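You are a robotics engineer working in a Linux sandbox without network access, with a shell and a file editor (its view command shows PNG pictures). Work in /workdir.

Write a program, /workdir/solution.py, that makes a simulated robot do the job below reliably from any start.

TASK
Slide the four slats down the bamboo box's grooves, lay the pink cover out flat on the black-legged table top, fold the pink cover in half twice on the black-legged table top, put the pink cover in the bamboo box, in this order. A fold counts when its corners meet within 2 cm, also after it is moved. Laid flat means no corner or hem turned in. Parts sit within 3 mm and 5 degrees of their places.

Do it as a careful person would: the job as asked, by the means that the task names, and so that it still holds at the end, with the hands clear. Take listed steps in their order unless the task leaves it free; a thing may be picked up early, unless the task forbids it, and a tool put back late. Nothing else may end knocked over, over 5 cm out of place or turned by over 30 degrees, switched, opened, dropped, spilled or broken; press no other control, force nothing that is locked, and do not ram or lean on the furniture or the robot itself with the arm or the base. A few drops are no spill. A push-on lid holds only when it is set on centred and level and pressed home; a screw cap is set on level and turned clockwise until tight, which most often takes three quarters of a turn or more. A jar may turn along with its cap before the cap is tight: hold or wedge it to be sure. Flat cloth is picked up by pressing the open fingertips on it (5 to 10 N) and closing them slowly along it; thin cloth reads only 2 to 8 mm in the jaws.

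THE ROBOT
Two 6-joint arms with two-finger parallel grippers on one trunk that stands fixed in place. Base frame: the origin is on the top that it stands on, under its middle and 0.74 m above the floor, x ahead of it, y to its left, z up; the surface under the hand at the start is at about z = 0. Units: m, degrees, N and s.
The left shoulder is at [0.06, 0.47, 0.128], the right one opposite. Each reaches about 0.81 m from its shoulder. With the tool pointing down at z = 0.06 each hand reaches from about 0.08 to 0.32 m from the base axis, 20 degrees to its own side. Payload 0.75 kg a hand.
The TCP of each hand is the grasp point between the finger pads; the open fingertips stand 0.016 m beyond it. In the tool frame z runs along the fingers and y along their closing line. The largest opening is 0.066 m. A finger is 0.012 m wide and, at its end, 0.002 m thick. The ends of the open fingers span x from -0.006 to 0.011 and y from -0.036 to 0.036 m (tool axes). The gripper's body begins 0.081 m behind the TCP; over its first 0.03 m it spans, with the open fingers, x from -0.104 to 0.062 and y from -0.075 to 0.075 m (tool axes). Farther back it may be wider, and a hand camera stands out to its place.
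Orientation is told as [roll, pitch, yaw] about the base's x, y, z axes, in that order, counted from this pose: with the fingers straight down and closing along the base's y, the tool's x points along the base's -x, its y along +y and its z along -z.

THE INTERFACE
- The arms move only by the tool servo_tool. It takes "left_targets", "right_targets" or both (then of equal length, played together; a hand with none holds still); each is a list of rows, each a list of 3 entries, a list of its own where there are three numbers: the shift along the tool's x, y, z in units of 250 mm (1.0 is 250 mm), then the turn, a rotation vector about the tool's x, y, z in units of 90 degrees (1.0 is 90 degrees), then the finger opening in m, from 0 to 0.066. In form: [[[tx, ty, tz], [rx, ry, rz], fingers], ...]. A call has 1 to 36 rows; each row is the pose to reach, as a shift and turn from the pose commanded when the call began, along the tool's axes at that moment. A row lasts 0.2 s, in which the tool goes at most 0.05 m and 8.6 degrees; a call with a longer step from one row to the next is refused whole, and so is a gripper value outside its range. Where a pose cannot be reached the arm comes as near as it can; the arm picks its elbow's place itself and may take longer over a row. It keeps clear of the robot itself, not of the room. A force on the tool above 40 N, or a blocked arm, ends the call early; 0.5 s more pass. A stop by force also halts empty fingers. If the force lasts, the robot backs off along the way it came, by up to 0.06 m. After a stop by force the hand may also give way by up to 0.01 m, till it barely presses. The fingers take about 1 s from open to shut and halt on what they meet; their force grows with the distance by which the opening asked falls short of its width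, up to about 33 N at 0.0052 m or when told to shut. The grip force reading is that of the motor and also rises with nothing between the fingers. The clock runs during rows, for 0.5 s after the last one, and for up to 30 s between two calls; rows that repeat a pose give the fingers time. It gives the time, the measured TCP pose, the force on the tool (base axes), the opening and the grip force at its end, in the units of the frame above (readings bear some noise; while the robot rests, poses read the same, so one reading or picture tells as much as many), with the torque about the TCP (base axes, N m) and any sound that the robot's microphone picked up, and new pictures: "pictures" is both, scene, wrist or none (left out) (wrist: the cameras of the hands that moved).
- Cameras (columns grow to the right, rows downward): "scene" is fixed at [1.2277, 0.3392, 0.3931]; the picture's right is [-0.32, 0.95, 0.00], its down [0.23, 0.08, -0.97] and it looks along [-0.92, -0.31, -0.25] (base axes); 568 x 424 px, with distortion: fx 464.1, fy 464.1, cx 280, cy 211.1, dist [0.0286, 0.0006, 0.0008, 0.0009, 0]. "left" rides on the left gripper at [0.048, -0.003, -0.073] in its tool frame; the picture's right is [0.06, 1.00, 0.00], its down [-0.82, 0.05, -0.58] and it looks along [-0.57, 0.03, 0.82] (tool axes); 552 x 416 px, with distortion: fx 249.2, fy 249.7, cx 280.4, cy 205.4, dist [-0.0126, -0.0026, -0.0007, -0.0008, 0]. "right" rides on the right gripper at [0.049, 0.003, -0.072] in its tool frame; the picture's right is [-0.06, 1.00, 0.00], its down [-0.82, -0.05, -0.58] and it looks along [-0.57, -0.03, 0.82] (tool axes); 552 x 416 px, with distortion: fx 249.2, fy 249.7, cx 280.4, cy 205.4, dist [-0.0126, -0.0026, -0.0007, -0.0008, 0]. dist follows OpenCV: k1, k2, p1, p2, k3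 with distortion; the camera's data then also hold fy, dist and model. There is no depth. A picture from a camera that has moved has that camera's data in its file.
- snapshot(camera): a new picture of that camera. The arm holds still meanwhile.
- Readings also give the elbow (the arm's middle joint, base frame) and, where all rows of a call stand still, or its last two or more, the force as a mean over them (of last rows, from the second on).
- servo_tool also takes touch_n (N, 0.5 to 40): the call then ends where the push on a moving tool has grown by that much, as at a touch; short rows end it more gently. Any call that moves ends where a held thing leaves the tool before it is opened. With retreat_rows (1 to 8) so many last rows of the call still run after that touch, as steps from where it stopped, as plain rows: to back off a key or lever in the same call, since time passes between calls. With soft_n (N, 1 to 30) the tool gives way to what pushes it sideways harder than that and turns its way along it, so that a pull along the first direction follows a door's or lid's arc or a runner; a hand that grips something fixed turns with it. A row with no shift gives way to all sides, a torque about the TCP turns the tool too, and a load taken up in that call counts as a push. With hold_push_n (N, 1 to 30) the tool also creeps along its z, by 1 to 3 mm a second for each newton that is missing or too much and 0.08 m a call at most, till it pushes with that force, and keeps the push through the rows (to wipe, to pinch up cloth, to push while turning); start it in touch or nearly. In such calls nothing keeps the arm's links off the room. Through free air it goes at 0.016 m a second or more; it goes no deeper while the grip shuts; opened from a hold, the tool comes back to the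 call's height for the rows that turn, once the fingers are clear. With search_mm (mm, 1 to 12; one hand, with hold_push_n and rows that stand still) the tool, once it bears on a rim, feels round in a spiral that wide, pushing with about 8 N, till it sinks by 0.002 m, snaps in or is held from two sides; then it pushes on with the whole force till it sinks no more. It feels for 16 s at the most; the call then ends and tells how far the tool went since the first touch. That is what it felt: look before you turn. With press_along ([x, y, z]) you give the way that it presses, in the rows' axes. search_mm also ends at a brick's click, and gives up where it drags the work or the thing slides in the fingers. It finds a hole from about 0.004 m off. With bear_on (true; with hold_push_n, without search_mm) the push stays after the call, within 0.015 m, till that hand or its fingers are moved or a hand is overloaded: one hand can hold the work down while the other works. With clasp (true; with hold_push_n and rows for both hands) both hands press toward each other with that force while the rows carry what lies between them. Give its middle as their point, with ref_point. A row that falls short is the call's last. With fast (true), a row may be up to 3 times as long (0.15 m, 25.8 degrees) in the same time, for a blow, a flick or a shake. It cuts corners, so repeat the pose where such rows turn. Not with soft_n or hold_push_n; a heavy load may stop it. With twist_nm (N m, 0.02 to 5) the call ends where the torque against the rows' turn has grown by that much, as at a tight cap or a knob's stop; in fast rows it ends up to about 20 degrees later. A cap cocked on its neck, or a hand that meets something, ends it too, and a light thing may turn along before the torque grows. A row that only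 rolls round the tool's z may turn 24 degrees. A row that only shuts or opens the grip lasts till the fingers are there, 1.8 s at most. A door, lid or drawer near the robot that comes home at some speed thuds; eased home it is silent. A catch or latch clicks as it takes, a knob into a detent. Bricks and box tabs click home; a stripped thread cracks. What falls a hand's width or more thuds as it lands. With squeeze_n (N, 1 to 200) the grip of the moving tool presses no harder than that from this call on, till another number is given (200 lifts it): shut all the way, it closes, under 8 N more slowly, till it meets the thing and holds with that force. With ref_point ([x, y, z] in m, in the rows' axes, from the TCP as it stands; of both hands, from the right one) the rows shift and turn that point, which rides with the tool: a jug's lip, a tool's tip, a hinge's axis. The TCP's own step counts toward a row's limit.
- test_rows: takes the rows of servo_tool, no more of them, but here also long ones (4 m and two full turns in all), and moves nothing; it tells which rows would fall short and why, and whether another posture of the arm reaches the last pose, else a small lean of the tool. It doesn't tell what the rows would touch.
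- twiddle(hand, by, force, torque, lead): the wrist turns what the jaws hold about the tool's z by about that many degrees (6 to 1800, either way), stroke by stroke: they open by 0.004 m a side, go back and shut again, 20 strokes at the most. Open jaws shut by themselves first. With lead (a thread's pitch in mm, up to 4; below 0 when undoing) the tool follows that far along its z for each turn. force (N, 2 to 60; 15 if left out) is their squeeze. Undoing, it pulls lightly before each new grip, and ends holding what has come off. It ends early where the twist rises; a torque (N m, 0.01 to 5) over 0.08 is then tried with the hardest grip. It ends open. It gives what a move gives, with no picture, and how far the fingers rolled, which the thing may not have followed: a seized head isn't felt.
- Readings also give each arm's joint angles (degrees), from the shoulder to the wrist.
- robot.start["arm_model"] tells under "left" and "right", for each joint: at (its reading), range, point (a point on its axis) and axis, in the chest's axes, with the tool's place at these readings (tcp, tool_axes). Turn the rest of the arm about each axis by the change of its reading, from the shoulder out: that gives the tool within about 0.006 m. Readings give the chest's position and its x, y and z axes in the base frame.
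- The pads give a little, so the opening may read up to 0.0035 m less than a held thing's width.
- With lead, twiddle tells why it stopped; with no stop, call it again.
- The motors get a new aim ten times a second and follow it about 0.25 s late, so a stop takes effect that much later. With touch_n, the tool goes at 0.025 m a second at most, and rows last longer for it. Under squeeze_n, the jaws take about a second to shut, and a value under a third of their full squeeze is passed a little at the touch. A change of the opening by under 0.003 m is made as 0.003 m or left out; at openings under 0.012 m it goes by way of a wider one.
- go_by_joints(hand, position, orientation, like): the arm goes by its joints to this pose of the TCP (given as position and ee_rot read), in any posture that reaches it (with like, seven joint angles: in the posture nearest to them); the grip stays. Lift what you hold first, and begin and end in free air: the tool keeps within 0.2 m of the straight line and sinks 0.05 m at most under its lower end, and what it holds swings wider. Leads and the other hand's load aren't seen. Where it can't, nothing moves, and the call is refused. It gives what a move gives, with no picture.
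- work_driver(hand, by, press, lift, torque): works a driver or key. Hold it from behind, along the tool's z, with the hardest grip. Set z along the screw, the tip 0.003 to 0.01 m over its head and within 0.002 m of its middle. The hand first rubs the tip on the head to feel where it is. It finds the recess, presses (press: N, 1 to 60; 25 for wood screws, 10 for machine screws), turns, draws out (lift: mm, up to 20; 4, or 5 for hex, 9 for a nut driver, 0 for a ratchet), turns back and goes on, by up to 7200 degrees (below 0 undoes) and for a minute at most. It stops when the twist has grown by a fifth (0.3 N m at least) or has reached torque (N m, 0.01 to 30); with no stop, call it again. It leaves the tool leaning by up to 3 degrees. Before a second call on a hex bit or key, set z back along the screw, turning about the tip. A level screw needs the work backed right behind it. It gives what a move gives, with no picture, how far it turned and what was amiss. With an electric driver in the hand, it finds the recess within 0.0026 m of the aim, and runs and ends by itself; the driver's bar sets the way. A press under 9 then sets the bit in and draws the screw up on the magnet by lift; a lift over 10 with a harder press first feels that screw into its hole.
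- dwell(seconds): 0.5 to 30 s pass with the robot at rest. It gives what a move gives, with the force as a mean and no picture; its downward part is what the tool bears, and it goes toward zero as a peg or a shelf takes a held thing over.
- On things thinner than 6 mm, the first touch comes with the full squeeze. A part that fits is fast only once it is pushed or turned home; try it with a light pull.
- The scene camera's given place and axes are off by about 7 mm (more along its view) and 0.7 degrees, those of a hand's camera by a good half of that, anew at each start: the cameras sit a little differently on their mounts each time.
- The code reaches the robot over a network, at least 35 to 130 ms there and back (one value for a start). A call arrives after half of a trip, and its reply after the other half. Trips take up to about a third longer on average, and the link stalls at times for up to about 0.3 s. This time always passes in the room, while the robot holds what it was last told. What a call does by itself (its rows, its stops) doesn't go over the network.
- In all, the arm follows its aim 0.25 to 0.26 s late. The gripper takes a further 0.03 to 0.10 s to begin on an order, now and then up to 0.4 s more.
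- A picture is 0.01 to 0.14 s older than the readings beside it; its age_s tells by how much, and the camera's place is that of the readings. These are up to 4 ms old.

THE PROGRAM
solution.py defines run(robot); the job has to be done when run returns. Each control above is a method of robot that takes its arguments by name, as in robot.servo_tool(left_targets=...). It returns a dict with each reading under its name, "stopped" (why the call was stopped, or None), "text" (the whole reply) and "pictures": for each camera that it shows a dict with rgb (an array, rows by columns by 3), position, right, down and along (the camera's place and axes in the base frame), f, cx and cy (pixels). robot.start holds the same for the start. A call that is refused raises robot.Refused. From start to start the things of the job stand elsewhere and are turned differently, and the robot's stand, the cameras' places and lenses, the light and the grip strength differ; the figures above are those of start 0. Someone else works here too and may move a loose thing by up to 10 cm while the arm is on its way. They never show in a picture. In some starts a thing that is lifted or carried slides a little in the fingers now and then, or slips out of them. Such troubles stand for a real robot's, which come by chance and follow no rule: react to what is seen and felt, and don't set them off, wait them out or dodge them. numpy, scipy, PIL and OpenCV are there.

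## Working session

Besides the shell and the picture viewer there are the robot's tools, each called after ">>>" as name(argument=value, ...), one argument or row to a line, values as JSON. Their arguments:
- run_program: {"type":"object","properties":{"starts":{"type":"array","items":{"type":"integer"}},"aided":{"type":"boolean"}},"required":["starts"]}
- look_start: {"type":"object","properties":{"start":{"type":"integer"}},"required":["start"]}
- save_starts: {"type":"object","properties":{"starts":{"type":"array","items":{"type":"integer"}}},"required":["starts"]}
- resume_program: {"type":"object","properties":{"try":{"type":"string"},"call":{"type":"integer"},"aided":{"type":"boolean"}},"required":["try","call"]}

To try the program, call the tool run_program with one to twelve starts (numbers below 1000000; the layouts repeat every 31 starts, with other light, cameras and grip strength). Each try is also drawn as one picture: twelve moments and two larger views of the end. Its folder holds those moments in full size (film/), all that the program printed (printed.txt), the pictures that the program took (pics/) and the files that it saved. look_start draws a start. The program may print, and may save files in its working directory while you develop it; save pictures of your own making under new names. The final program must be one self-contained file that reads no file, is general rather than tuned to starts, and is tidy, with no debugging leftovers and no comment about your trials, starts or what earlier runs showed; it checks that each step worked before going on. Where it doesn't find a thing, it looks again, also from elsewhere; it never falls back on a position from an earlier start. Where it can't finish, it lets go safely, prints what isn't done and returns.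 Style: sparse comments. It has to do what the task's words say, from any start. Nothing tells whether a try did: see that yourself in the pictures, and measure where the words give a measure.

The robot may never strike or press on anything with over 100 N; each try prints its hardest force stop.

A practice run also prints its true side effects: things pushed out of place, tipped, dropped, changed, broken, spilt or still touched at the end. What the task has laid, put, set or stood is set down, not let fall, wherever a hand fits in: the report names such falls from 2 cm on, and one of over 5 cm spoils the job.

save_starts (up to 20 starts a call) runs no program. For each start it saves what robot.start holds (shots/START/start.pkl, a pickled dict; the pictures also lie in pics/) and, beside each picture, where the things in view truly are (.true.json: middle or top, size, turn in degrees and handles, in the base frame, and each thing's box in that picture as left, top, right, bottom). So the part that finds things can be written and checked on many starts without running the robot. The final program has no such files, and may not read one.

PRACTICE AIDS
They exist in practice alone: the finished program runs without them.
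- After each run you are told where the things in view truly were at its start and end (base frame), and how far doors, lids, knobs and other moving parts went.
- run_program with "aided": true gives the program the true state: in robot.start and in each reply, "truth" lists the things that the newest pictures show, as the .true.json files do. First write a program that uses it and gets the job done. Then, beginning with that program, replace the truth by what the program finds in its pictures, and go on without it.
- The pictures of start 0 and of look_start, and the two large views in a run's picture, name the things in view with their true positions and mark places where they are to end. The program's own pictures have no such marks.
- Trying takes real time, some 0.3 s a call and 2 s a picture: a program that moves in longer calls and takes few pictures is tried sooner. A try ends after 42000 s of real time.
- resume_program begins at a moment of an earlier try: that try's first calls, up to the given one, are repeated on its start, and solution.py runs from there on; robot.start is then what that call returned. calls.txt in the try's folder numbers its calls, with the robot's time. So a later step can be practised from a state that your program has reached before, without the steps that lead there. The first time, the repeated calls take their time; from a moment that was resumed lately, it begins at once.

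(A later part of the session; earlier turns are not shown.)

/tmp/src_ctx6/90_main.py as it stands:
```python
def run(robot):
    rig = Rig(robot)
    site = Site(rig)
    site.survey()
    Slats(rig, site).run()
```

```bash
cd /workdir && wc -l src/*.py && cat dev/build.sh && cat src/90_main.py && cat src/60_cloth.py
```

```text
  107 src/10_geom.py
  210 src/20_robot.py
  321 src/30_vision.py
  111 src/35_survey.py
   64 src/38_stray.py
  401 src/40_slats.py
  132 src/50_sight.py
  391 src/60_cloth.py
   18 src/90_main.py
 1755 total
#!/bin/bash
# build.sh [final | extra.py]
cd /workdir
if [ "$1" = final ]; then cat src/*.py | grep -v '#D$' > solution.py
else cat src/*.py $1 dev/hook.py > solution.py; fi
python3 -m py_compile solution.py; cat src/*.py dev/hook.py > dev/lib.py
def run(robot):
    rig = Rig(robot)
    site = Site(rig)
    cloth = None
    try:
        site.survey()
        Slats(rig, site).run()
        cloth = Cloth(rig, site)
        cloth.run()
    except Exception as error:
        left = ['%d of the slats are not in the box' % (4 - len(site.walls))] * (cloth is None) + ['the cover is not folded and in the box']
        print('Not done: %s (%s).' % ('; '.join(left), str(error) or type(error).__name__))
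        log(__import__('traceback').format_exc())  #D
    try:
        rig.set_down()
        rig.park()
    except robot.Refused as error:
        print('The hands could not be parked: %s' % error)
# ---------------------------------------------------------------- the cover

BODY = np.array([(x, y, z) for x in np.arange(-0.1, 0.07, 0.02) for y in np.arange(-0.07, 0.08, 0.02) for z in (-0.085, -0.11, -0.135)
                 if min(abs(x), abs(y)) < 0.035])


def leaning(p, yaw, *leans):
    """Shut fingertips at p, the hand leaning toward each level vector by its length in degrees."""
    T = tool((0, 0, 0), yaw) @ shift(z=-TIP)
    for lean in leans:
        T = pose(R=rot(np.cross(UP, np.radians(lean)))) @ T
    return pose(p) @ T


def reaching(arm, p, yaw, lean=np.zeros(3), need=8):
    """The same, leaning toward the shoulder as much more or less as the joints need."""
    home = unit(flat(arm.shoulder - p))
    for extra in sorted(np.arange(-30, 80, 1.5), key=abs):
        T = leaning(p, yaw, lean + extra * home)
        if arm.margin(T) > need:
            break
    return T


class Bite:
    """One fingertip pins the cloth while the other comes in along the table and gathers up its edge."""
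    # layers to take (0: just the top one of several) -> opening, depth from the edge, push, greatest lean, the pin's creep
    KINDS = {0: (0.03, 0.042, 6, 0, 0), 1: (0.044, 0.035, 6, 3, 0.003), 2: (0.054, 0.043, 8, 6, 0.008), 4: (OPEN, 0.058, 10, 20, 0)}

    def __init__(self, arm, edge, inward, yaw, layers, tilt=0.0, wider=0.0):
        self.arm, self.inward, self.layers = arm, inward, layers
        self.width, self.depth, self.push, self.lean, self.creep = np.add(self.KINDS[layers], (wider, wider, 0, 0, 0)).tolist()
        self.pin = edge + self.depth * inward + (0.003 * layers or 0.02) * UP
        self.yaw = wrap(yaw + wrap(heading(inward) + 90 - yaw, 180))
        self.side = np.cross(UP, inward) * np.sign(np.cross(UP, inward) @ (arm.shoulder - self.pin))
        for self.tilt in np.arange(tilt, 46, 1.5):
            self.start = self.at(self.width)
            self.margin = min(map(arm.margin, (self.start, self.at(0.005), shift(z=0.03) @ self.start)))
            if self.margin > 6:
                break
        self.body = carry(self.start, BODY)

    def at(self, width):
        """The pose at this opening; the hand leans more as it shuts, to keep the outer fingertip down."""
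        lean = min(self.lean, math.degrees(0.003 * self.layers / width))
        T = leaning(self.pin, self.yaw, self.tilt * self.side, -lean * self.inward)
        return T @ shift(y=-np.sign(T[:3, 1] @ self.inward) * width / 2)

    def left_behind(self, view):
        """Whether a layer still lies where the edge was taken up."""
        spots = flat(self.pin) - np.outer(np.linspace(0.005, self.depth - 0.018, 6), self.inward) + 0.005 * UP
        uv = view.pixels(spots)[None]
        cloth = sample(tints(view), uv)[0, :, 0] > 0.17
        log('LEFT', self.arm.name, np.round(sample(tints(view), uv)[0, :, 0], 2), sample(view.hidden, uv)[0].astype(int)); im = view.rgb[..., ::-1].copy(); [cv2.circle(im, tuple(u), 2, (0, 255, 0), 1) for u in uv[0].astype(int).tolist()]; show('left', im)  #D
        return cloth.mean() > 0.4


class Cloth:
    """Spreads the cover in the lane between the box and the rack, folds it there and stows it."""
    NEAR = 0.125
    # layers -> the bites' distance from the sides, the hands' tilt, and how far short, aside and slack the edge is set down
    FOLDS = {1: (0.015, 0, -0.004, 0.0072, 0.005), 2: (0.024, 27, -0.001, 0.004, 0)}

    def __init__(self, rig, site):
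        self.rig, self.site = rig, site
        self.giver, self.taker = site.nearest['rack'], site.nearest['box']
        self.lane = (site.places['box'] + site.places['rack'])[1, 3] / 2
        self.lays, self.misses, self.limit, self.way = 0, 0, 0.018, None

    def look(self, z=0.004, tag=''):
        rig, views, cover = self.rig, [], None
        for x, y, height, tilt in ((0.31, 0.25, 0.37, 16), (0.24, 0.25, 0.37, 25), (0.38, 0.25, 0.3, 12), (0.31, 0.25, 0.26, -12), (0.3, 0.4, 0.28, -12)):
            rig.move({a: tool((x, self.lane + y * a.side, height), -90 * a.side, -tilt) for a in rig.arms}, grip=OPEN, hold=2)
            if rig.stopped not in (None, 'out of reach'):
                rig.park()
                continue
            views += [rig.look(a) for a in rig.arms]
            cover = Cover(views, z)
            if cover.found and cover.unseen.sum() < 3:
                break
        if not (cover and cover.found):
            raise Failed('the cover was not found')
        seen(tag, cover, views, self)  #D
        return cover

    def make_room(self):
        """Slides the empty rack a little aside if the cover would not lie flat between it and the box."""
        rig, arm, side = self.rig, self.giver, self.giver.side
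        rack = self.site.places['rack'] @ turn(yaw=180 * (self.site.places['rack'][0, 0] < 0))
        square = np.array([(1, 1, 0), (1, -1, 0), (-1, 1, 0), (-1, -1, 0)])
        edge = (side * carry(rack, square * [*RACK_HALF, 0])[:, 1]).min()
        wall = (side * carry(self.site.places['box'], square * BOX_HALF)[:, 1]).max()
        need = min(0.035, SIDE + 0.06 - (edge - wall))
        log('ROOM', r1([edge * 1e3, wall * 1e3, need * 1e3]))  #D
        if need > 0.008:
            spot = rack @ shift(-side * 0.035 * np.clip(heading(rack[:3, 0]) / 10, -1, 1), -side * (RACK_HALF[1] + 0.015), 0.012)
            T = spot @ leaning((0, 0, 0), 0)
            rig.move({arm: [shift(z=0.1) @ T, T]}, grip=0.0)
            rig.move({arm: shift(y=side * (0.017 + need)) @ T}, step=0.008)
            rig.move({arm: [shift(y=side * need) @ T, shift(y=side * need, z=0.1) @ T]})
            edge += need
        self.lane = side * min((edge + wall) / 2, wall + SIDE / 2 + 0.035)

    def pinch(self, bites):
        """Takes the cover up a little way; with several layers, checks that none has stayed down."""
        rig, arms = self.rig, [b.arm for b in bites]
        above = {b.arm: shift(z=0.014) @ b.start for b in bites}
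        rig.move({a: [shift(z=0.04) @ T, T] for a, T in above.items()}, grip={b.arm: b.width for b in bites})
        rig.settle(above, 0.002, tries=3)
        rig.move({b.arm: shift(z=0.001) @ b.start for b in bites}, step=0.004)
        shut = np.clip(np.arange(-4 if bites[0].layers else -13, 11) / 9, 0, 1)
        plans = {b.arm: [(pose(s * b.creep * b.inward) @ b.at(b.width + (0.005 - b.width) * s) @ inv(b.start) @ b.arm.aim,
                          b.width * (1 - g), b.arm.lean, b.arm.goal) for s, g in zip(shut[1:], shut)] for b in bites}
        if not rig.play(plans, 0.0, dict(hold_push_n=bites[0].push)):
            rig.grip({a: 0.0 for a in arms})
        log('PINCH', [(b.arm.name, b.arm.width, round(b.tilt), round(b.margin), r1((carry(b.arm.pose, (0, 0, TIP)) - b.pin) * 1e3)) for b in bites])  #D

        def lifted(z, inward):
            return {b.arm: reaching(b.arm, flat(b.pin) + inward * b.inward + z * UP, b.yaw, b.tilt * b.side) for b in bites}

        if min(a.width for a in arms) > EMPTY:
            if bites[0].layers < 2:
                return True
            self.follow([lifted(0.03, 0.006), lifted(0.065, 0.03)], step=0.015, hold=1)
            if not any([b.left_behind(rig.look(b.arm)) for b in bites]):
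                return True
        rig.move(lifted(0.018, -0.004), step=0.012, trust=0)
        self.release({b.arm: -b.inward for b in bites}, 0.03)
        return False

    def follow(self, goals, **options):
        """Carries the cover along a path of poses for each hand."""
        log('margins', [[round(a.margin(g[a])) for g in goals] for a in goals[0]])  #D
        self.rig.move({a: [g[a] for g in goals] for a in goals[0]}, trust=0, **options)
        if min(a.width for a in goals[0]) < EMPTY or self.rig.stopped not in (None, 'out of reach'):
            raise Slipped

    def release(self, ways, width=0.024):
        """Opens a little and rises away along these level vectors, which lets the gathered edge drop open."""
        self.rig.grip({a: [0.013, width, width] for a in ways})
        self.rig.move({a: [pose(0.008 * u + 0.015 * UP) @ a.goal, pose(0.02 * u + 0.04 * UP) @ a.goal, shift(z=0.07) @ a.goal]
                       for a, u in ways.items()}, step=0.012, trust=0)

    def both(self, middle, half, yaw=0.0, tilt=0.0, lean=0.0):
        """Poses in which the two hands hold a hem taut and level."""
        F = pose(middle) @ turn(yaw=yaw)
        return {a: F @ shift(y=half * a.side) @ turn(pitch=lean) @ leaning((0, 0, 0), -90 * a.side, (0, tilt * a.side, 0))
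                for a in self.rig.arms}

    def hems(self, cover, layered):
        """Pairs of bites on one hem, the most promising first, with half their span and how far that is off centre."""
        options, tips = [], cover.tips()
        for i, j in itertools.permutations(tips, 2):
            length = (j - i) % len(cover.outline) * cover.STEP
            if not 0.16 < length < SIDE + 0.08:
                continue
            kinks = sum(tips[k] > 70 for k in cover.run(i, 0.04, length - 0.04) if k in tips)
            hemmed = cover.hem[cover.run(i, 0, length)].mean()
            if cover.is_oblong() and (kinks or hemmed < 0.4):
                continue
            merit = 4 * hemmed - 12 * max(0, abs(length - SIDE) - 0.015) - 3 * kinks
            spots, whole = [], length > 0.24
            for k, way in ((i, 1), (j, -1)):
                clean = 65 < tips[k] < 110 and cover.hem[cover.run(k, -0.03, 0.03)].mean() > 0.9
                inset = 0.015 + 0.015 * layered if clean else 0.07 if whole else 0.025
                point, inward = cover.line(cover.run(k, way * max(0.01, inset - 0.03), way * (inset + 0.04)))
                along = way * np.cross(inward, UP)
                edge = point + along * (inset - along @ (point - cover.outline[k]))
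                merit += 0.5 * clean + cover.hem[cover.run(k, way * (inset - 0.015), way * (inset + 0.015))].mean()
                spots.append((edge, inward, inset))
            for sense in (1, -1):
                left, right = spots[::sense]
                span = left[0] - right[0] + 0.04 * (left[1] - right[1])
                tilt = np.clip(270 * (0.245 - np.linalg.norm(span)), 0, 30)
                if np.linalg.norm(span) > 0.12 and unit(span)[1] > (0.1 if np.linalg.norm(span) > 0.2 else 0.7):
                    bites = [Bite(a, edge, inward, heading(sense * inward) - 90 * a.side, 0 if layered else 1, tilt, 0.003 * self.misses)
                             for a, (edge, inward, _) in zip(self.rig.arms, (left, right))]
                    clearance = np.linalg.norm(bites[0].body[:, None] - bites[1].body, axis=2).min()
                    if clearance > 0.03 and all(b.margin > 6 and self.roomy(b) for b in bites):
                        cost = sum(b.tilt for b in bites) / 100 - unit(span)[1] - 0.1 * sense - merit
                        apart = SIDE - left[2] - right[2] if whole else np.linalg.norm(span)
                        options.append((cost, bites, apart / 2, 0.7 * (right[2] - left[2])))
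        options.sort(key=lambda o: o[0])
        log('HEMS', [(round(-m, 2), [r1(b.pin[:2] * 1e3) + [round(b.yaw)] for b in bs], round(h, 3)) for m, bs, h, _ in options[:3]])  #D
        return [o[1:] for o in options]

    def roomy(self, bite, inside=False):
        """Whether the hand keeps off the robot's trunk and the box, or off its walls if the fingers may go inside."""
        points = carry(bite.start, [(0, y * (bite.width / 2 + 0.025), 0) for y in (-1, 1)])
        out = np.abs(carry(inv(self.site.places['box']), points)[:, :2]).max(1)
        return (out.min() > BOX_HALF + 0.008 or inside and out.max() < POST_IN) and np.linalg.norm(bite.body[:, :2], axis=1).min() > 0.05

    def lay(self, bites, half, aside):
        """Hangs the cover up by one hem and trails it out along the lane."""
        y, least = self.lane + aside, 270 * (0.245 - 2 * half)
        self.follow([{b.arm: reaching(b.arm, b.pin + 0.045 * UP, b.yaw, b.tilt * b.side) for b in bites}], step=0.02)
        x = (bites[0].pin[0] + bites[1].pin[0]) / 2
        self.follow([self.both((0.4 * x + 0.07, y, 0.23), half - 0.002, 0, max(20, least)), self.both((0.08, y, 0.37), half, 0, 32)], hold=3, step=0.03)
        peek(self.rig, 'hang')  #D
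        path = [self.both((x, y, z), half, 0, max(tilt, least), lean) for x, z, tilt, lean in
                ((0.12, 0.345, 30, 0), (0.22, 0.27, 25, 0), (0.34, 0.15, 12, 3), (0.44, 0.05, 3, 3), (0.49, 0.016, 0, 3))]
        self.follow(path[:2], step=0.025)
        self.follow(path[2:], step=0.02, hold=1)
        log('LAID', [(a.width, r1((a.pose - a.goal)[:3, 3] * 1e3)) for a in self.rig.arms])  #D
        self.release({a: np.array([0.5, 0, 0]) for a in self.rig.arms}, 0.03)

    def is_flat(self, cover):
        c = cover.corners()
        edges = np.roll(c, -1, 0) - c
        sides = np.linalg.norm(edges, axis=1)
        dent = (np.cross(edges[:, None] / sides[:, None, None], cover.outline - c[:, None])[..., 2]).min(0).max()
        distances = np.linalg.norm(cover.outline[:, None] - c, axis=2)
        turned_in = (cover.read(cover.white, cover.outline + 0.028 * cover.inward) > 0.5) & (distances.min(1) > 0.03)
        log('FLAT', r1(sides * 1e3), round(cover.area / SIDE ** 2, 3), r1(dent * 1e3), r1(distances.min(0).max() * 1e3), int((~cover.hem).sum()), int(turned_in.sum()), r1(heading(edges[1] - edges[3])))  #D
        return (sides.min() > SIDE - 0.014 and cover.area > 0.965 * SIDE ** 2 and dent < 0.013
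                and distances.min(0).max() < 0.008 and (~cover.hem).sum() < 10 and turned_in.sum() < 4)

    def corners_meet(self, cover, watched):
        """Each hand's camera looks straight down on one corner of the folded cover."""
        c, gaps = cover.corners(), []
        self.rig.move({a: vantage(c[watched[a]] + cover.z * UP, -90 * a.side, 22, 0.18) if a in watched else a.rest
                       for a in self.rig.arms}, hold=2)
        for arm, k in watched.items():
            view, out = self.rig.look(arm), unit(unit(c[k] - c[k - 1]) + unit(c[k] - c[k - 3]))
            keep('close%d' % (cover.z * 1e3), [view], truth_now(), self, out=out, z=cover.z)  #D
            gaps.append(corner_gap(view, out, cover.z))
        return max(gaps) < self.limit

    def is_folded(self, cover, before, folds):
        """Whether the top layer is whole, and its near corners lie on those that were on top before."""
        misses, share = (cover.face() - before.face())[:2], cover.top.sum() * cover.CELL ** 2 * 2 ** folds / SIDE ** 2
        log('FOLDED', folds, round(cover.area * 2 ** folds / SIDE ** 2, 3), round(share, 3), r1(misses[:, :2] * 1e3))  #D
        return (share > 0.7 and cover.area * 2 ** folds < 1.2 * SIDE ** 2 and np.linalg.norm(misses, axis=1).max() < self.limit
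                and self.corners_meet(cover, {a: k for k, a in enumerate(self.rig.arms) if k >= folds - 1}))

    def spread(self, cover):
        options = self.hems(cover, cover.area < 0.65 * SIDE ** 2 and self.lays > 0 and (cover.is_oblong() or self.lays % 3 == 0))[:3]
        rank, self.misses = self.misses, self.misses + 1
        if rank >= len(options):
            self.fetch(cover, rank - len(options))
            return
        bites, half, aside = options[rank]
        if self.pinch(bites):
            self.lays, self.misses = self.lays + 1, 0
            self.lay(bites, half, aside)

    def fetch(self, cover, rank):
        """One hand takes the cover where it can, best at a corner, hangs it up and trails it out across the lane."""
        arm = min(self.rig.arms, key=lambda a: np.linalg.norm(a.shoulder - cover.middle))
        tips, bites = cover.tips(), []
        for k in sorted([*tips, *range(0, len(cover.outline), 12)], key=lambda k: -(k in tips) - 2 * cover.hem[cover.run(k, -0.04, 0.04)].mean()):
            bite = Bite(arm, cover.outline[k] + 0.012 * (cover.inward[k] + UP), cover.inward[k], -90 * arm.side, 0, wider=0.02)
            if bite.margin > 6 and self.roomy(bite, True) and cover.read(cover.mask, bite.pin)[0] > 0.5:
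                bites.append(bite)
        if not bites:
            raise Failed('the cover lies out of reach')
        bite = bites[rank % len(bites)]
        log('FETCH', arm.name, len(bites), r1(bite.pin * 1e3), round(bite.yaw))  #D
        self.rig.move({a: a.rest for a in self.rig.arms})
        if self.pinch([bite]):
            self.misses = 0
            way = [(bite.pin + [0.25, self.lane, 0.7]) / 2] + [(x, self.lane + y * arm.side, z) for x, y, z in (
                (0.2, -0.08, 0.52), (0.2, -0.1, 0.38), (0.29, 0.02, 0.2), (0.41, 0.15, 0.02))]
            path = [{arm: reaching(arm, p, -70 * arm.side)} for p in way]
            self.follow([{arm: reaching(arm, bite.pin + 0.1 * UP, bite.yaw)}] + path[:2], step=0.025, hold=3)
            peek(self.rig, 'fetch')  #D
            self.follow(path[2:], step=0.025)
            self.release({arm: np.zeros(3)}, 0.03)

    def land(self, path, way):
        """Follows a path slowly, making up on its last leg for how far the hands lag or sag before it."""
        self.follow(path[:-1], step=0.015, hold=1)
        misses = {a: (a.pose - a.goal)[:3, 3] for a in path[-1]}
        across = np.cross(UP, way)
        drift = np.mean(list(misses.values()), 0) @ across
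        self.follow([{a: pose(across * (misses[a] @ across - drift) - misses[a]) @ T for a, T in path[-1].items()}], step=0.01, hold=1)
        log('DOWN', [(a.width, r1(misses[a] * 1e3), r1((a.pose - T)[:3, 3] * 1e3)) for a, T in path[-1].items()])  #D

    def fold(self, cover, layers):
        """Both hands bring the far edge onto the near one.

        The outer layer falls short in the second fold, so the first one is set a little aside to share that out."""
        inset, tilt, short, aside, slack = self.FOLDS[layers]
        c = cover.corners()
        far, near = unit(c[3] - c[2]), unit(c[0] - c[1])
        back, out = np.cross(UP, far), np.cross(near, UP)
        bites = [Bite(a, cover.rim(p - inset * a.side * far, back), back, -90 * a.side, layers, tilt)
                 for a, p in zip(self.rig.arms, (c[3], c[2]))]
        if not self.pinch(bites):
            return False
        peek(self.rig, 'bit%d' % layers)  #D
        start, half = flat(bites[0].pin + bites[1].pin) / 2, np.linalg.norm(bites[0].pin - bites[1].pin) / 2 + 0.001
        end = (c[0] + c[1]) / 2 + (bites[0].depth + short) * out + aside * near
        path = [self.both(start + s * (end - start) + (z + 0.012 * s * (layers - 1)) * UP, half - slack * s * s, heading(s * (out + back) - back), tilt, -lean)
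                for s, z, lean in ((0.025, 0.03, 0), (0.125, 0.07, 0), (0.29, 0.12, 0), (0.5, 0.142, 0), (0.72, 0.125, 10),
                                   (0.87, 0.075, 15), (0.94, 0.04, 17), (1, 0.02, 17))]
        self.follow(path[layers - 1:4], step=0.025)
        peek(self.rig, 'apex%d' % layers)  #D
        self.land(path[4:], out)
        peek(self.rig, 'down%d' % layers)  #D
        self.release({a: -out for a in self.rig.arms})
        return True

    def turn_strip(self, cover):
        """Presses on both ends of the once folded cover and slides it round to lie lengthwise."""
        rig, c = self.rig, cover.corners()
        along = max(c[0] + c[3] - c[1] - c[2], c[0] + c[1] - c[2] - c[3], key=np.linalg.norm)
        start, yaw, goal = c.mean(0), heading(along) - 90, np.array([self.NEAR + SIDE / 2, -0.035, 0])

        def at(s, z):
            F = pose(start + s * (goal - start)) @ turn(yaw=yaw + s * wrap(90 - yaw))
            return {a: reaching(a, carry(F, (-0.04 * a.side, 0.138 * a.side, z)), heading(F[:3, 0]) - 90 * a.side) for a in rig.arms}

        rig.move({a: [at(0, 0.06)[a], at(0, 0.02)[a]] for a in rig.arms}, grip=0.0)
        rig.move(at(0, 0.008), step=0.004)
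        rig.move({a: [at(s, 0.008)[a] for s in np.clip(np.arange(-2, 31) / 30, 0, 1)] for a in rig.arms}, trust=0, hold_push_n=5)
        rig.move({a: shift(z=0.06) @ a.goal for a in rig.arms}, step=0.015)

    def stow(self, cover):
        """One hand takes all four corners, and trails the folded cover into the box along its diagonal."""
        rig, arm, c = self.rig, self.taker, cover.corners()
        out = unit(unit(c[0] - c[1]) + unit(c[2] - c[1]))
        rig.move({self.giver: self.giver.rest, arm: vantage(self.site.places['box'][:3, 3], 90, 10, 0.3)}, hold=2)
        self.site.sight(arm, 'box')
        bite = Bite(arm, c[1], out, 135, 4)
        if not self.pinch([bite]):
            return False
        pin = flat(bite.pin)
        self.follow([{arm: reaching(arm, pin + s * out + z * UP, bite.yaw)} for s, z in ((0.06, 0.15), (0.11, 0.23), (0.11, 0.3))], step=0.018)
        peek(rig, 'shang')  #D
        box = self.site.places['box']
        way = self.way = max(((box @ turn(yaw=45 + 90 * k))[:3, 0] for k in range(4)), key=lambda v: v @ out)
        yaw, end = bite.yaw + wrap(heading(way) - heading(out)), box[:3, 3] + FLOOR * UP + (bite.depth - SIDE / 8 ** 0.5 - 0.007) * way
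        path = [{arm: reaching(arm, end + s * way + z * UP, yaw, -lean * way)} for s, z, lean in
                ((0.17, 0.295, 0), (0.205, 0.235, 0), (0.15, 0.19, 0), (0.08, 0.125, 5), (0.025, 0.06, 8), (0, 0.028, 8))]
        self.follow(path[:1], step=0.025, hold=4)
        self.follow(path[1:2], step=0.02, hold=3)
        self.follow(path[2:], step=0.012, hold=1)
        self.release({arm: -0.3 * way}, 0.03)
        return True

    def is_stowed(self):
        """Whether the cover lies inside the walls with its corners still together."""
        rig, arm, box, views = self.rig, self.taker, self.site.places['box'], []
        for yaw, x in ((90, 0), (0, 0.02), (0, -0.03)):
            rig.move({arm: vantage(box[:3, 3] + [x, 0, 0.02], yaw, 5, 0.31)}, grip=OPEN, hold=2)
            views.append(rig.look(arm))
        cover = Cover(views, FLOOR + 0.018)
        if not cover.found:
            return False
        seen('end', cover, views, self)  #D
        log('INBOX', r1(np.abs(carry(inv(box), cover.outline)[:, :2]).max(0) * 1e3), round(cover.area * 4 / SIDE ** 2, 3))  #D
        if np.abs(carry(inv(box), cover.outline)[:, :2]).max() > GROOVE_AT + 0.008 or abs(4 * cover.area / SIDE ** 2 - 1.03) > 0.15:
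            return False
        return self.corners_meet(cover, {arm: (cover.corners() @ self.way).argmin()})

    def let_go(self):
        """Sets down what the hands still hold."""
        holding = [a for a in self.rig.arms if a.opening == 0 and a.width > EMPTY]
        if holding:
            self.rig.move({a: shift(z=0.05 - a.pose[2, 3]) @ a.pose for a in holding}, step=0.02)
        self.release({a: np.zeros(3) for a in self.rig.arms}, 0.03)

    def run(self):
        self.make_room()
        self.finish(0)

    def finish(self, folds):
        before = None
        for _ in range(120):
            cover = self.look((0.004, 0.009, 0.018)[folds], ('flat%d' % self.lays, 'fold1', 'fold2')[folds])
            if before is not None and not self.is_folded(cover, before, folds):
                folds, self.limit = 0, self.limit + 0.0003
            before, c = None, cover.corners()
            try:
                if folds == 0 and not self.is_flat(cover):
                    self.spread(cover)
                elif folds == 1 and np.linalg.norm(c[0] - c[1]) > np.linalg.norm(c[1] - c[2]):
                    self.turn_strip(cover)
                elif folds < 2:
                    if self.fold(cover, folds + 1):
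                        folds, before = folds + 1, cover
                elif self.stow(cover):
                    if self.is_stowed():
                        return
                    folds, self.limit = 0, self.limit + 0.0003
            except Slipped:
                log('SLIPPED', self.rig.stopped, [a.width for a in self.rig.arms])  #D
                self.let_go()
                folds = 0
        raise Failed('the cover is not folded and in the box')
```

```bash
cd /workdir && cat src/10_geom.py src/20_robot.py src/35_survey.py src/38_stray.py
```

```text
"""Builds the bamboo box from its four slats, then spreads, folds and stows the pink cover."""
import itertools
import math

import cv2
import numpy as np

OPEN = 0.066
TIP = 0.016
DOWN = np.diag([-1.0, 1.0, -1.0])
UP = np.array([0.0, 0.0, 1.0])


class Failed(Exception):
    """The job can't be finished."""


class Slipped(Exception):
    """What was carried has left the hand."""


# ---------------------------------------------------------------- geometry

def rot(v):
    return cv2.Rodrigues(np.asarray(v, float))[0]


def rotvec(R):
    w = np.array([R[2, 1] - R[1, 2], R[0, 2] - R[2, 0], R[1, 0] - R[0, 1]]) / 2
    sin, cos = np.linalg.norm(w), (np.trace(R) - 1) / 2
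    if sin > 1e-6:
        return w * math.atan2(sin, cos) / sin
    return w if cos > 0 else cv2.Rodrigues(np.ascontiguousarray(R))[0].ravel()


def pose(p=(0, 0, 0), R=None):
    T = np.eye(4)
    T[:3, 3] = p
    if R is not None:
        T[:3, :3] = R
    return T


def shift(x=0.0, y=0.0, z=0.0):
    return pose((x, y, z))


def turn(roll=0.0, pitch=0.0, yaw=0.0):
    r, p, y = np.radians([roll, pitch, yaw])
    return pose(R=rot([0, 0, y]) @ rot([0, p, 0]) @ rot([r, 0, 0]))


def tool(p, yaw=0.0, pitch=0.0, roll=0.0):
    return pose(p, turn(roll, pitch, yaw)[:3, :3] @ DOWN)


def inv(T):
    return pose(-T[:3, :3].T @ T[:3, 3], T[:3, :3].T)


def nudge(v):
    return pose(v[:3], rot(v[3:]))


def gap(A, B):
    """The shift and turn from pose A to pose B, in A's axes."""
    D = inv(A) @ B
    return np.r_[D[:3, 3], rotvec(D[:3, :3])]


def carry(T, points):
    return np.asarray(points, float) @ T[:3, :3].T + T[:3, 3]


def skew(v):
    return np.array([[0, -v[2], v[1]], [v[2], 0, -v[0]], [-v[1], v[0], 0]])


def adjoint(T):
    R = T[:3, :3]
    return np.block([[R, skew(T[:3, 3]) @ R], [np.zeros((3, 3)), R]])


def spread(mm, degrees):
    return np.diag(np.r_[np.ones(3) * mm / 1000, np.radians(np.ones(3) * degrees)] ** 2)


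def unit(v):
    return np.asarray(v, float) / (np.linalg.norm(v) + 1e-12)


def flat(p):
    return np.array([p[0], p[1], 0.0])


def heading(v):
    return math.degrees(math.atan2(v[1], v[0]))


def wrap(degrees, period=360.0):
    return (degrees + period / 2) % period - period / 2


def on_table(T):
    return shift(T[0, 3], T[1, 3]) @ turn(yaw=heading(T[:3, 0]))


# ---------------------------------------------------------------- arms

class Arm:
    """Kinematics of one arm, with its calibration and an estimate of the pose last commanded."""
    UPPER, FORE, HAND = np.array([0.06, 0.0, 0.3]), 0.3, 0.2
    LOW = np.radians([-172, -100, 20, -170, 8, -171])
    HIGH = np.radians([172, 68, 168, 170, 122, 171])

    def __init__(self, name, start):
        self.name = name
        self.shoulder = np.add(start['arm_model'][name]['point'][1], start['chest position'])
        self.side = math.copysign(1, self.shoulder[1])
        self.rest = tool((0.3, 0.38 * self.side, 0.24))
        self.offsets, self.base, self.mount = np.zeros((3, 6))
        self.lean = np.zeros(6)
        self.update(start)
        self.opening = min(OPEN, self.width + 0.001)
        self.aim = self.command(self.q, self.lean)
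        self.goal = self.pose
        self.lens = inv(self.read) @ camera_pose(start['pictures'][name])

    def update(self, reply):
        self.read = pose(reply[self.name + '_position'], turn(*reply[self.name + '_ee_rot'])[:3, :3] @ DOWN)
        self.q = self.solve(self.read)
        self.width = reply[self.name + '_gripper_width']
        self.force = np.array(reply[self.name + '_wrist_force'])

    def chain(self, q):
        R1 = rot([0, 0, q[0]])
        R2 = R1 @ rot([0, q[1], 0])
        R3 = R1 @ rot([0, q[1] + q[2], 0])
        R4 = R3 @ rot([0, 0, q[3]])
        R5 = R4 @ rot([0, q[4], 0])
        elbow = self.shoulder + R2 @ self.UPPER
        wrist = elbow + self.FORE * R3[:, 2]
        T = pose(wrist + self.HAND * R5[:, 2], R5 @ rot([0, 0, q[5]]))
        axes = np.array([UP, R1[:, 1], R1[:, 1], R3[:, 2], R4[:, 1], R5[:, 2]])
        points = np.array([self.shoulder, self.shoulder, elbow, wrist, wrist, wrist])
        return T, np.vstack([np.cross(axes, T[:3, 3] - points).T, axes.T])

    def solve(self, T):
        w = T[:3, 3] - self.HAND * T[:3, 2] - self.shoulder
        a, b, d = np.linalg.norm(self.UPPER), self.FORE, np.linalg.norm(w)
        swing, line = math.atan2(w[1], w[0]), math.atan2(math.hypot(w[0], w[1]), w[2])
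        upper = line - math.acos(np.clip((a * a + d * d - b * b) / (2 * a * d), -1, 1))
        fore = line + math.acos(np.clip((b * b + d * d - a * a) / (2 * b * d), -1, 1))
        lift = upper - math.atan2(self.UPPER[0], self.UPPER[2])
        W = (rot([0, 0, swing]) @ rot([0, fore, 0])).T @ T[:3, :3]
        return np.array([swing, lift, fore - lift, math.atan2(W[1, 2], W[0, 2]),
                         math.acos(np.clip(W[2, 2], -1, 1)), math.atan2(W[2, 1], -W[2, 0])])

    @property
    def stand(self):
        return pose(self.shoulder) @ nudge(self.base) @ pose(-self.shoulder)

    def true_pose(self, q):
        return self.stand @ self.chain(q + self.offsets)[0]

    def joints_for(self, T):
        return self.solve(inv(self.stand) @ T) - self.offsets

    @property
    def pose(self):
        return self.true_pose(self.q)

    def margin(self, T):
        """Degrees that the nearest joint has left at this pose."""
        q = self.joints_for(T)
        return math.degrees(min((q - self.LOW).min(), (self.HIGH - q).min()))

    def command(self, q, lean):
        """The pose to command so that the soft, sticky joints come to rest at q."""
        reach = -self.chain(q)[1][2, 1]
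        sag, play = [0, -3.0 * reach, 0, 0, 0, 0], np.array([0.17, 0.45 + 1.1 * abs(reach), 0.5, 0.2, 0.26, 0.23])
        return self.chain(q + np.radians(sag + play * lean))[0]

    def between(self, A, B):
        """Poses from A to B as a function of 0..1, rolling the way that the last joint allows."""
        axis = np.cross(A[:3, 2], B[:3, 2])
        swing = unit(axis) * math.atan2(np.linalg.norm(axis), A[:3, 2] @ B[:3, 2])
        rest = (rot(swing) @ A[:3, :3]).T @ B[:3, :3]
        roll = math.atan2(rest[1, 0], rest[0, 0])

        def at(s, roll):
            return pose(A[:3, 3] + s * (B[:3, 3] - A[:3, 3]), rot(s * swing) @ A[:3, :3] @ rot([0, 0, s * roll]))

        last = [self.joints_for(at(s, roll))[5] for s in np.linspace(0, 1, 9)]
        if np.abs(np.diff(last)).max() > math.pi:
            roll -= 2 * math.pi * round((np.unwrap(last)[-1] - last[-1]) / (2 * math.pi))
        return (lambda s: at(s, roll)), math.degrees(math.hypot(np.linalg.norm(swing), roll))


class Rig:
    """Moves both arms along paths given as true poses, and takes pictures."""

    def __init__(self, robot):
        self.robot = robot
        self.left, self.right = Arm('left', robot.start), Arm('right', robot.start)
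        self.arms = [self.left, self.right]
        self.stopped = None

    def other(self, arm):
        return self.right if arm is self.left else self.left

    def move(self, paths, grip=None, step=0.035, spin=7.0, hold=0, trust=0.5, slack=1.0, **options):
        """paths: arm -> pose or poses. trust: how far the readings correct the aim. slack: share of friction made up."""
        paths = {a: (p if isinstance(p, list) else [p]) for a, p in paths.items()}
        tracks = {a: [] for a in paths}
        for i in range(max(map(len, paths.values()))):
            legs, count = {}, 1
            for a, path in paths.items():
                A, B = (tracks[a][-1] if i else a.goal), path[min(i, len(path) - 1)]
                legs[a], angle = a.between(A, B)
                count = max(count, math.ceil(np.linalg.norm(B[:3, 3] - A[:3, 3]) / step), math.ceil(angle / spin))
            for a in paths:
                tracks[a] += [legs[a](k / count) for k in range(1, count + 1)]
        plans = {}
        for a, track in tracks.items():
            q, lean, plans[a] = a.q, a.lean, []
            openings = grip.get(a) if isinstance(grip, dict) else grip
            openings = np.atleast_1d(a.opening if openings is None else openings)
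            for k in range(max(len(track) + hold, len(openings))):
                T = track[min(k, len(track) - 1)]
                new = a.joints_for(T)
                lean = np.clip(lean + (new - q) / np.radians(0.06), -1, 1)
                q = new
                plans[a].append((a.command(q, slack * lean), openings[min(k, len(openings) - 1)], lean, T))
        return self.play(plans, trust, options)

    def play(self, plans, trust, options):
        rows = {a: [] for a in plans}
        for k in range(max(map(len, plans.values()))):
            now = {a: plan[min(k, len(plan) - 1)] for a, plan in plans.items()}
            before = {a: rows[a][-1][0] if k else a.aim for a in plans}
            steps = {a: gap(before[a], now[a][0]) for a in plans}
            count = max(math.ceil(max(np.linalg.norm(v[:3]) / 0.049, np.linalg.norm(v[3:]) / 0.147, 1))
                        for v in steps.values())
            for a in plans:
                rows[a] += [(before[a] @ nudge(steps[a] * j / count), *now[a][1:]) for j in range(1, count + 1)]
        total = len(next(iter(rows.values())))
        first = 0
        while first < total:
            size = min(36, total - first)
            for a in plans:
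                turned = np.cumsum([np.linalg.norm(gap(p[0], r[0])[3:]) for p, r in
                                    zip([(a.aim,)] + rows[a][first:], rows[a][first:first + size])])
                size = min(size, int((turned < 2.8).sum()))
            targets = {}
            for a in plans:
                moves = [(gap(a.aim, r[0]), r[1]) for r in rows[a][first:first + size]]
                targets[a.name + '_targets'] = [[(v[:3] / 0.25).tolist(), (v[3:] / (math.pi / 2)).tolist(),
                                                 float(np.clip(g, 0, OPEN))] for v, g in moves]
            reply = self.robot.servo_tool(**targets, **options)
            first += size
            self.stopped = reply['stopped'] or ('out of reach' if 'out of reach' in reply['text'] else None)
            for a in self.arms:
                a.update(reply)
            for a in plans:
                a.aim, a.opening, a.lean, a.goal = rows[a][first - 1]
                if self.stopped or 'hold_push_n' in options:
                    a.lean, a.goal = np.zeros(6), a.pose
                    a.aim = a.command(a.q, a.lean)
                elif first == total:
                    a.aim = a.aim @ nudge(trust * gap(a.aim, a.command(a.q, a.lean)))
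            log('  move', reply['time'], size, self.stopped, *[(a.name[0], r1(a.pose[:3, 3] * 1e3), r1((a.pose - a.goal)[:3, 3] * 1e3), r1(np.degrees(gap(a.goal, a.pose)[3:])), a.width, r1(a.force)) for a in plans])  #D
            if self.stopped:
                log('  STOP', [l for l in reply['text'].split('\n') if not l.startswith(('left_', 'right_', 'time', 'chest')) and 'allow a turn' not in l])  #D
                return False
        return True

    def settle(self, goals, within=0.001, lever=0.1, tries=6):
        """Corrects in free air till each hand is this close to its goal."""
        for _ in range(tries):
            errors = {a: gap(T, a.pose) for a, T in goals.items()}
            far = {a: goals[a] for a, e in errors.items()
                   if max(np.linalg.norm(e[:3]), lever * np.linalg.norm(e[3:])) > within}
            if not far:
                return True
            for a in far:
                a.aim = a.command(a.q, 0.6 * a.lean)
            if not self.move(far, hold=1, trust=1.0, slack=0.6):
                return False
        return False

    def grip(self, openings, **options):
        plans = {a: [(a.aim, g, a.lean, a.goal) for g in np.atleast_1d(gs)] for a, gs in openings.items()}
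        return self.play(plans, 0.0, options)

    def set_down(self):
        """Lowers what a hand still holds onto the middle of the table."""
        over = {a: pose((0.33, 0.13 * a.side, 0.2), a.pose[:3, :3]) for a in self.arms if a.opening == 0 and a.width > 0.002}
        if over:
            self.move({a: [shift(z=max(0, 0.15 - a.pose[2, 3])) @ a.pose, T] for a, T in over.items()})
            self.move({a: shift(z=-0.18) @ T for a, T in over.items()}, step=0.01, touch_n=10)

    def let_go(self):
        """Opens both hands and draws them back and up."""
        self.grip({a: min(OPEN, max(a.opening, a.width + 0.025)) for a in self.arms})
        for a in self.arms:
            T = a.pose @ shift(z=-0.04 * (a.pose[2, 3] < 0.2))
            self.move({a: [T, shift(z=max(0, 0.2 - T[2, 3])) @ T]}, step=0.02)

    def park(self):
        self.let_go()
        self.move({a: a.rest for a in self.arms})

    def look(self, arm):
        return View(self.robot.snapshot(camera=arm.name)['pictures'][arm.name], arm)


# ---------------------------------------------------------------- finding the box and the rack

def vantage(target, yaw, pitch, distance, roll=0.0):
    """The pose from which a hand's camera has the target just clear of the fingertips."""
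    T = tool((0, 0, 0), yaw, pitch, roll)
    return pose(target - carry(T, np.array([0.048, 0, -0.073]) + distance * np.array([-0.375, 0, 0.927]))) @ T


class Site:
    """Where the box and the rack stand and what they hold."""
    PERIOD = {'box': 90, 'rack': 180}

    def __init__(self, rig):
        self.rig = rig
        self.places, self.nearest, self.fits = {}, {}, []
        self.walls, self.slots = [], [0, 1, 2, 3]

    def shape(self, name):
        return box_shape(self.walls) if name == 'box' else rack_shape(self.slots)

    def find(self):
        rig = self.rig
        for x, y, yaw in ((0.32, 0.3, 0), (0.32, 0.2, 20), (0.32, 0.35, -30), (0.45, 0.33, 0), (0.25, 0.45, 0), (0.22, 0.2, 40)):
            rig.move({a: vantage((x, y * a.side, 0), yaw * a.side, 12, 0.36) for a in rig.arms}, grip=OPEN, hold=2)
            for arm in rig.arms:
                if arm in self.nearest.values():
                    continue
                view = rig.look(arm)
                fits = {n: search(view, self.shape(n), p, 8, 4) for n, p in self.PERIOD.items() if n not in self.places}
                log('find', {n: (round(float(f.score), 2), f.count, len(f.shape.P)) for n, f in fits.items()})  #D
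                name = max(fits, key=lambda n: fits[n].quality)
                if fits[name].score > 0.7 and fits[name].quality > 0.55:
                    self.places[name], self.nearest[name] = on_table(fits[name].T), arm
                    self.fits.append((name, fits[name]))
            if len(self.places) == 2:
                return calibrate(rig.arms, self.fits, self.places)
        raise Failed('the %s was not found' % ' and the '.join(n for n in self.PERIOD if n not in self.places))

    def lessons(self, arm, name):
        return sum(fit.view.arm is arm and key.startswith(name) for key, fit in self.fits)

    def learn(self, arm, name, mm, degrees):
        """Adds one picture of a thing to the calibration."""
        view, T, shape = self.rig.look(arm), self.places[name], self.shape(name)
        known = self.lessons(arm, name) > 1
        fit = best_fit(view, shape, T, view.doubt(T, mm, degrees if known else 1.5 * degrees), tries=25)
        if fit.score < 0.6:
            found = search(view, shape, self.PERIOD[name], mm, degrees, T)
            if found.score > 0.7 and found.quality > 0.5:
                fit = found
                if np.linalg.norm(gap(T, fit.T)[:3]) > (0.025 if known else 0.06):
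                    earlier = '%s %d' % (name, len(self.places))
                    self.fits = [(earlier if key == name else key, f) for key, f in self.fits]
                    self.places[earlier], self.places[name] = T, on_table(fit.T)
        e = gap(view.hand, T @ inv(fit.T) @ view.hand)  #D
        log('learn', arm.name, name, round(fit.score, 2), fit.count, r1(e[:3] * 1e3), np.round(np.degrees(e[3:]), 2))  #D
        if fit.score > (0.64 if known else 0.68) and fit.quality > 0.45:
            self.fits.append((name, fit))
            calibrate(self.rig.arms, self.fits, self.places)

    def sight(self, arm, name, slat=None):
        """Fits a thing in a new picture, past a slat at this pose, and follows it if it has been moved."""
        view, T, shape = self.rig.look(arm), self.places[name], self.shape(name)
        if slat is not None:
            corners = carry(inv(T) @ slat, CUBE * SLAT)
            shape.blocks.append([corners.min(0), corners.max(0)])
        fit = best_fit(view, shape, T, view.doubt(T, 2, 0.5) + spread((3, 3, 0), (0, 0, 1.2)), 0.72, 6)
        if fit.score < 0.55 or fit.count < 120:
            found = search(view, shape, self.PERIOD[name], 2, 0.6, T)
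            log('search', name, round(fit.score, 2), fit.count, round(found.score, 2), found.count, r1(gap(T, found.T)[:3] * 1e3))  #D
            if found.score > max(0.55, fit.score + 0.1) and found.count > 120:
                fit = found
        e = gap(self.places[name], fit.T)  #D
        log('sight', arm.name, name, round(fit.score, 2), fit.count, round(fit.quality, 2), r1(e[:3] * 1e3), np.round(np.degrees(e[3:]), 2))  #D
        show(name, draw(fit))  #D
        if fit.score > 0.45 and fit.count > 120:
            self.places[name] = on_table(fit.T)
        return fit

    def survey(self):
        """Views both things from many sides, which calibrates the arms against the table and each other."""
        rig = self.rig
        self.find()
        tour = ((0, 0, 0, 0.3), (25, 15, -15, 0.3), (70, 10, 0, 0.28), (90, 0, 15, 0.26), (20, 22, 22, 0.27),
                (-60, 5, 0, 0.3), (-15, -15, -15, 0.26))
        for k, (yaw, pitch, roll, distance) in enumerate(2 * tour):
            goals = {arm: vantage(self.places[name][:3, 3], yaw * arm.side, pitch, distance, roll * arm.side)
                     for name, arm in self.nearest.items() if k < len(tour) or self.lessons(arm, name) < 6}
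            goals = {a: T for a, T in goals.items() if a.margin(T) > 3}
            if goals:
                rig.move(goals, hold=2)
            for name, arm in self.nearest.items():
                if arm in goals:
                    self.learn(arm, name, 5, 2)
        rig.move({a: a.rest for a in rig.arms})
        for name, other in self.nearest.items():
            arm = rig.other(other)
            for x, yaw, pitch in ((0.32, -90, -30), (0.22, -65, -25), (0.36, -110, -20), (0.28, -80, -35), (0.34, -100, -28)):
                if self.lessons(arm, name) < 3:
                    rig.move({arm: tool((x, 0.02 * arm.side, 0.22), yaw * arm.side, pitch)}, hold=2)
                    self.learn(arm, name, 14, 1.2)
            rig.move({arm: arm.rest})
        for k, (name, fit) in enumerate(self.fits):
            again = Fit(fit.view, fit.shape, self.places[name], fit.view.doubt(self.places[name], 2, 0.5))
            self.fits[k] = name, max(fit, again, key=lambda f: f.score)
        calibrate(rig.arms, self.fits, self.places)
        log('chi', [round(f.chi) for n, f in self.fits])  #D
        for a in rig.arms: log(a.name, r1(np.degrees(a.offsets)), r1(a.base[:3] * 1e3), np.round(np.degrees(a.base[3:]), 2), r1(a.mount[:3] * 1e3), np.round(np.degrees(a.mount[3:]), 2))  #D
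        for n, T in self.places.items(): log(n, r1(T[:2, 3] * 1e3), round(heading(T[:3, 0]), 2))  #D


# ---------------------------------------------------------------- a slat that has fallen

def slat_evidence(view, site):
    """Per pixel +1 where it has a slat's colour, -1 where it has another, 0 where nothing can be told."""
    R, G, B = np.log(cv2.GaussianBlur(view.image, (0, 0), 0.8) + 4).transpose(2, 0, 1)
    red, yellow, hue = R - G - 0.27 * (G - B), G - B, np.degrees(np.arctan2(G - B, R - G))
    uv = np.indices((view.width, view.height)).T.reshape(-1, 2)
    ground, above = (view.ground(uv, z).reshape(view.height, view.width, 3) for z in (0, 0.07))
    table, around = ((np.abs(p[..., :2] - [0.3, -0.05]) < [0.38, 0.58]).all(2) for p in (ground, above))
    table &= (view.hidden < 0.5) & (yellow > 0.15) & (yellow < 0.6)
    for name in site.PERIOD:
        table &= np.abs(carry(inv(site.places[name]), ground)[..., :2]).max(2) > 0.15
    if table.sum() < 500:
        return np.zeros_like(red)
    redder = np.median(hue[table]) - hue
    slat = ((red > np.percentile(red[table], 40) + 0.065) | (redder > 7) & (R - B > 0.25)) & (redder < 28)
    slat = cv2.morphologyEx(slat.astype(np.uint8), cv2.MORPH_OPEN, disc(1))
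    unknown = np.maximum(np.maximum(view.hidden, ~around), 0.8 * (redder > 28) * (R > G))
    corners = CUBE * (SLAT + 0.006)
    for T in [site.places['box'] @ wall_pose(k) for k in site.walls] + [site.places['rack'] @ slot_pose(k) for k in site.slots]:
        if carry(inv(view.T) @ T, corners)[:, 2].min() > 0.02:
            cv2.fillConvexPoly(unknown, cv2.convexHull(view.pixels(carry(T, corners)).astype(np.int32)), 1)
    return ((2.0 * slat - 1) * (1 - unknown)).astype(np.float32)


class Stray:
    """The pose of a loose slat whose silhouette best fills what these views show in its colour."""

    def __init__(self, views, site):
        self.views, self.maps = views, [cv2.GaussianBlur(slat_evidence(v, site), (0, 0), 1) for v in views]
        rng = np.random.default_rng(0)
        k = np.arange(160)
        self.spots = np.c_[(k + 0.5) / 160 - 0.5, 0 * k, (k * 0.618034) % 1 - 0.5] * SLAT
        blobs = [v.ground(np.argwhere(cv2.erode(m, disc(1)) > 0.5)[:, ::-1], 0.02) for v, m in zip(views, self.maps) if m.max() > 0.99]
        blobs = np.vstack(blobs + [np.zeros((1, 3))])
        n = 6000
        guesses = np.c_[blobs[rng.integers(len(blobs), size=n), :2], rng.uniform(0.003, 0.06, n),
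                        rng.uniform(0, 180, n), rng.normal(0, 7, n), rng.uniform(0, 180, n)]
        for scale in np.geomspace(1, 0.04, 14):
            guesses = guesses[np.argsort(-self.rate(guesses)[0])[:40]]
            guesses = np.vstack([guesses, np.repeat(guesses, 15, 0) + scale * rng.normal(size=(600, 6)) * [0.015, 0.015, 0.01, 20, 5, 8]])
        best = guesses[:10].mean(0) if np.ptp(guesses[:10, 3:], axis=0).max() < 20 else guesses[0]
        self.T = pose(best[:3]) @ turn(*best[3:])
        self.support = self.rate(best[None])[1][:, 0]

    def rate(self, guesses):
        """For rows of x, y, z, roll, pitch, yaw: the evidence that each covers, and its mean in each view."""
        roll, pitch, yaw = np.radians(guesses[:, 3:]).T
        along = np.c_[np.cos(yaw) * np.cos(pitch), np.sin(yaw) * np.cos(pitch), -np.sin(pitch)]
        level = np.c_[-np.sin(yaw), np.cos(yaw), 0 * yaw]
        normal = np.cos(roll)[:, None] * level + np.sin(roll)[:, None] * np.cross(along, level)
        across = np.cross(along, normal)
        points = guesses[:, None, :3] + self.spots[:, :1] * along[:, None] + self.spots[:, 2:] * across[:, None]
        total, means = 0, []
        for view, evidence in zip(self.views, self.maps):
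            ray = points - view.T[:3, 3]
            size = (np.abs(ray @ normal[..., None]) + SLAT[1] / SLAT[2] * np.abs(ray @ across[..., None]))[..., 0]
            found = sample(evidence, view.pixels(points), cv2.BORDER_CONSTANT)
            total = total + (found * size / np.linalg.norm(ray, axis=2) ** 3).mean(1)
            means.append(found.mean(1))
        lowest = points[..., 2].min(1)
        return total - 100 * np.maximum(0.001 - lowest, 0) - 100 * np.maximum(lowest - 0.066, 0), np.array(means)
```

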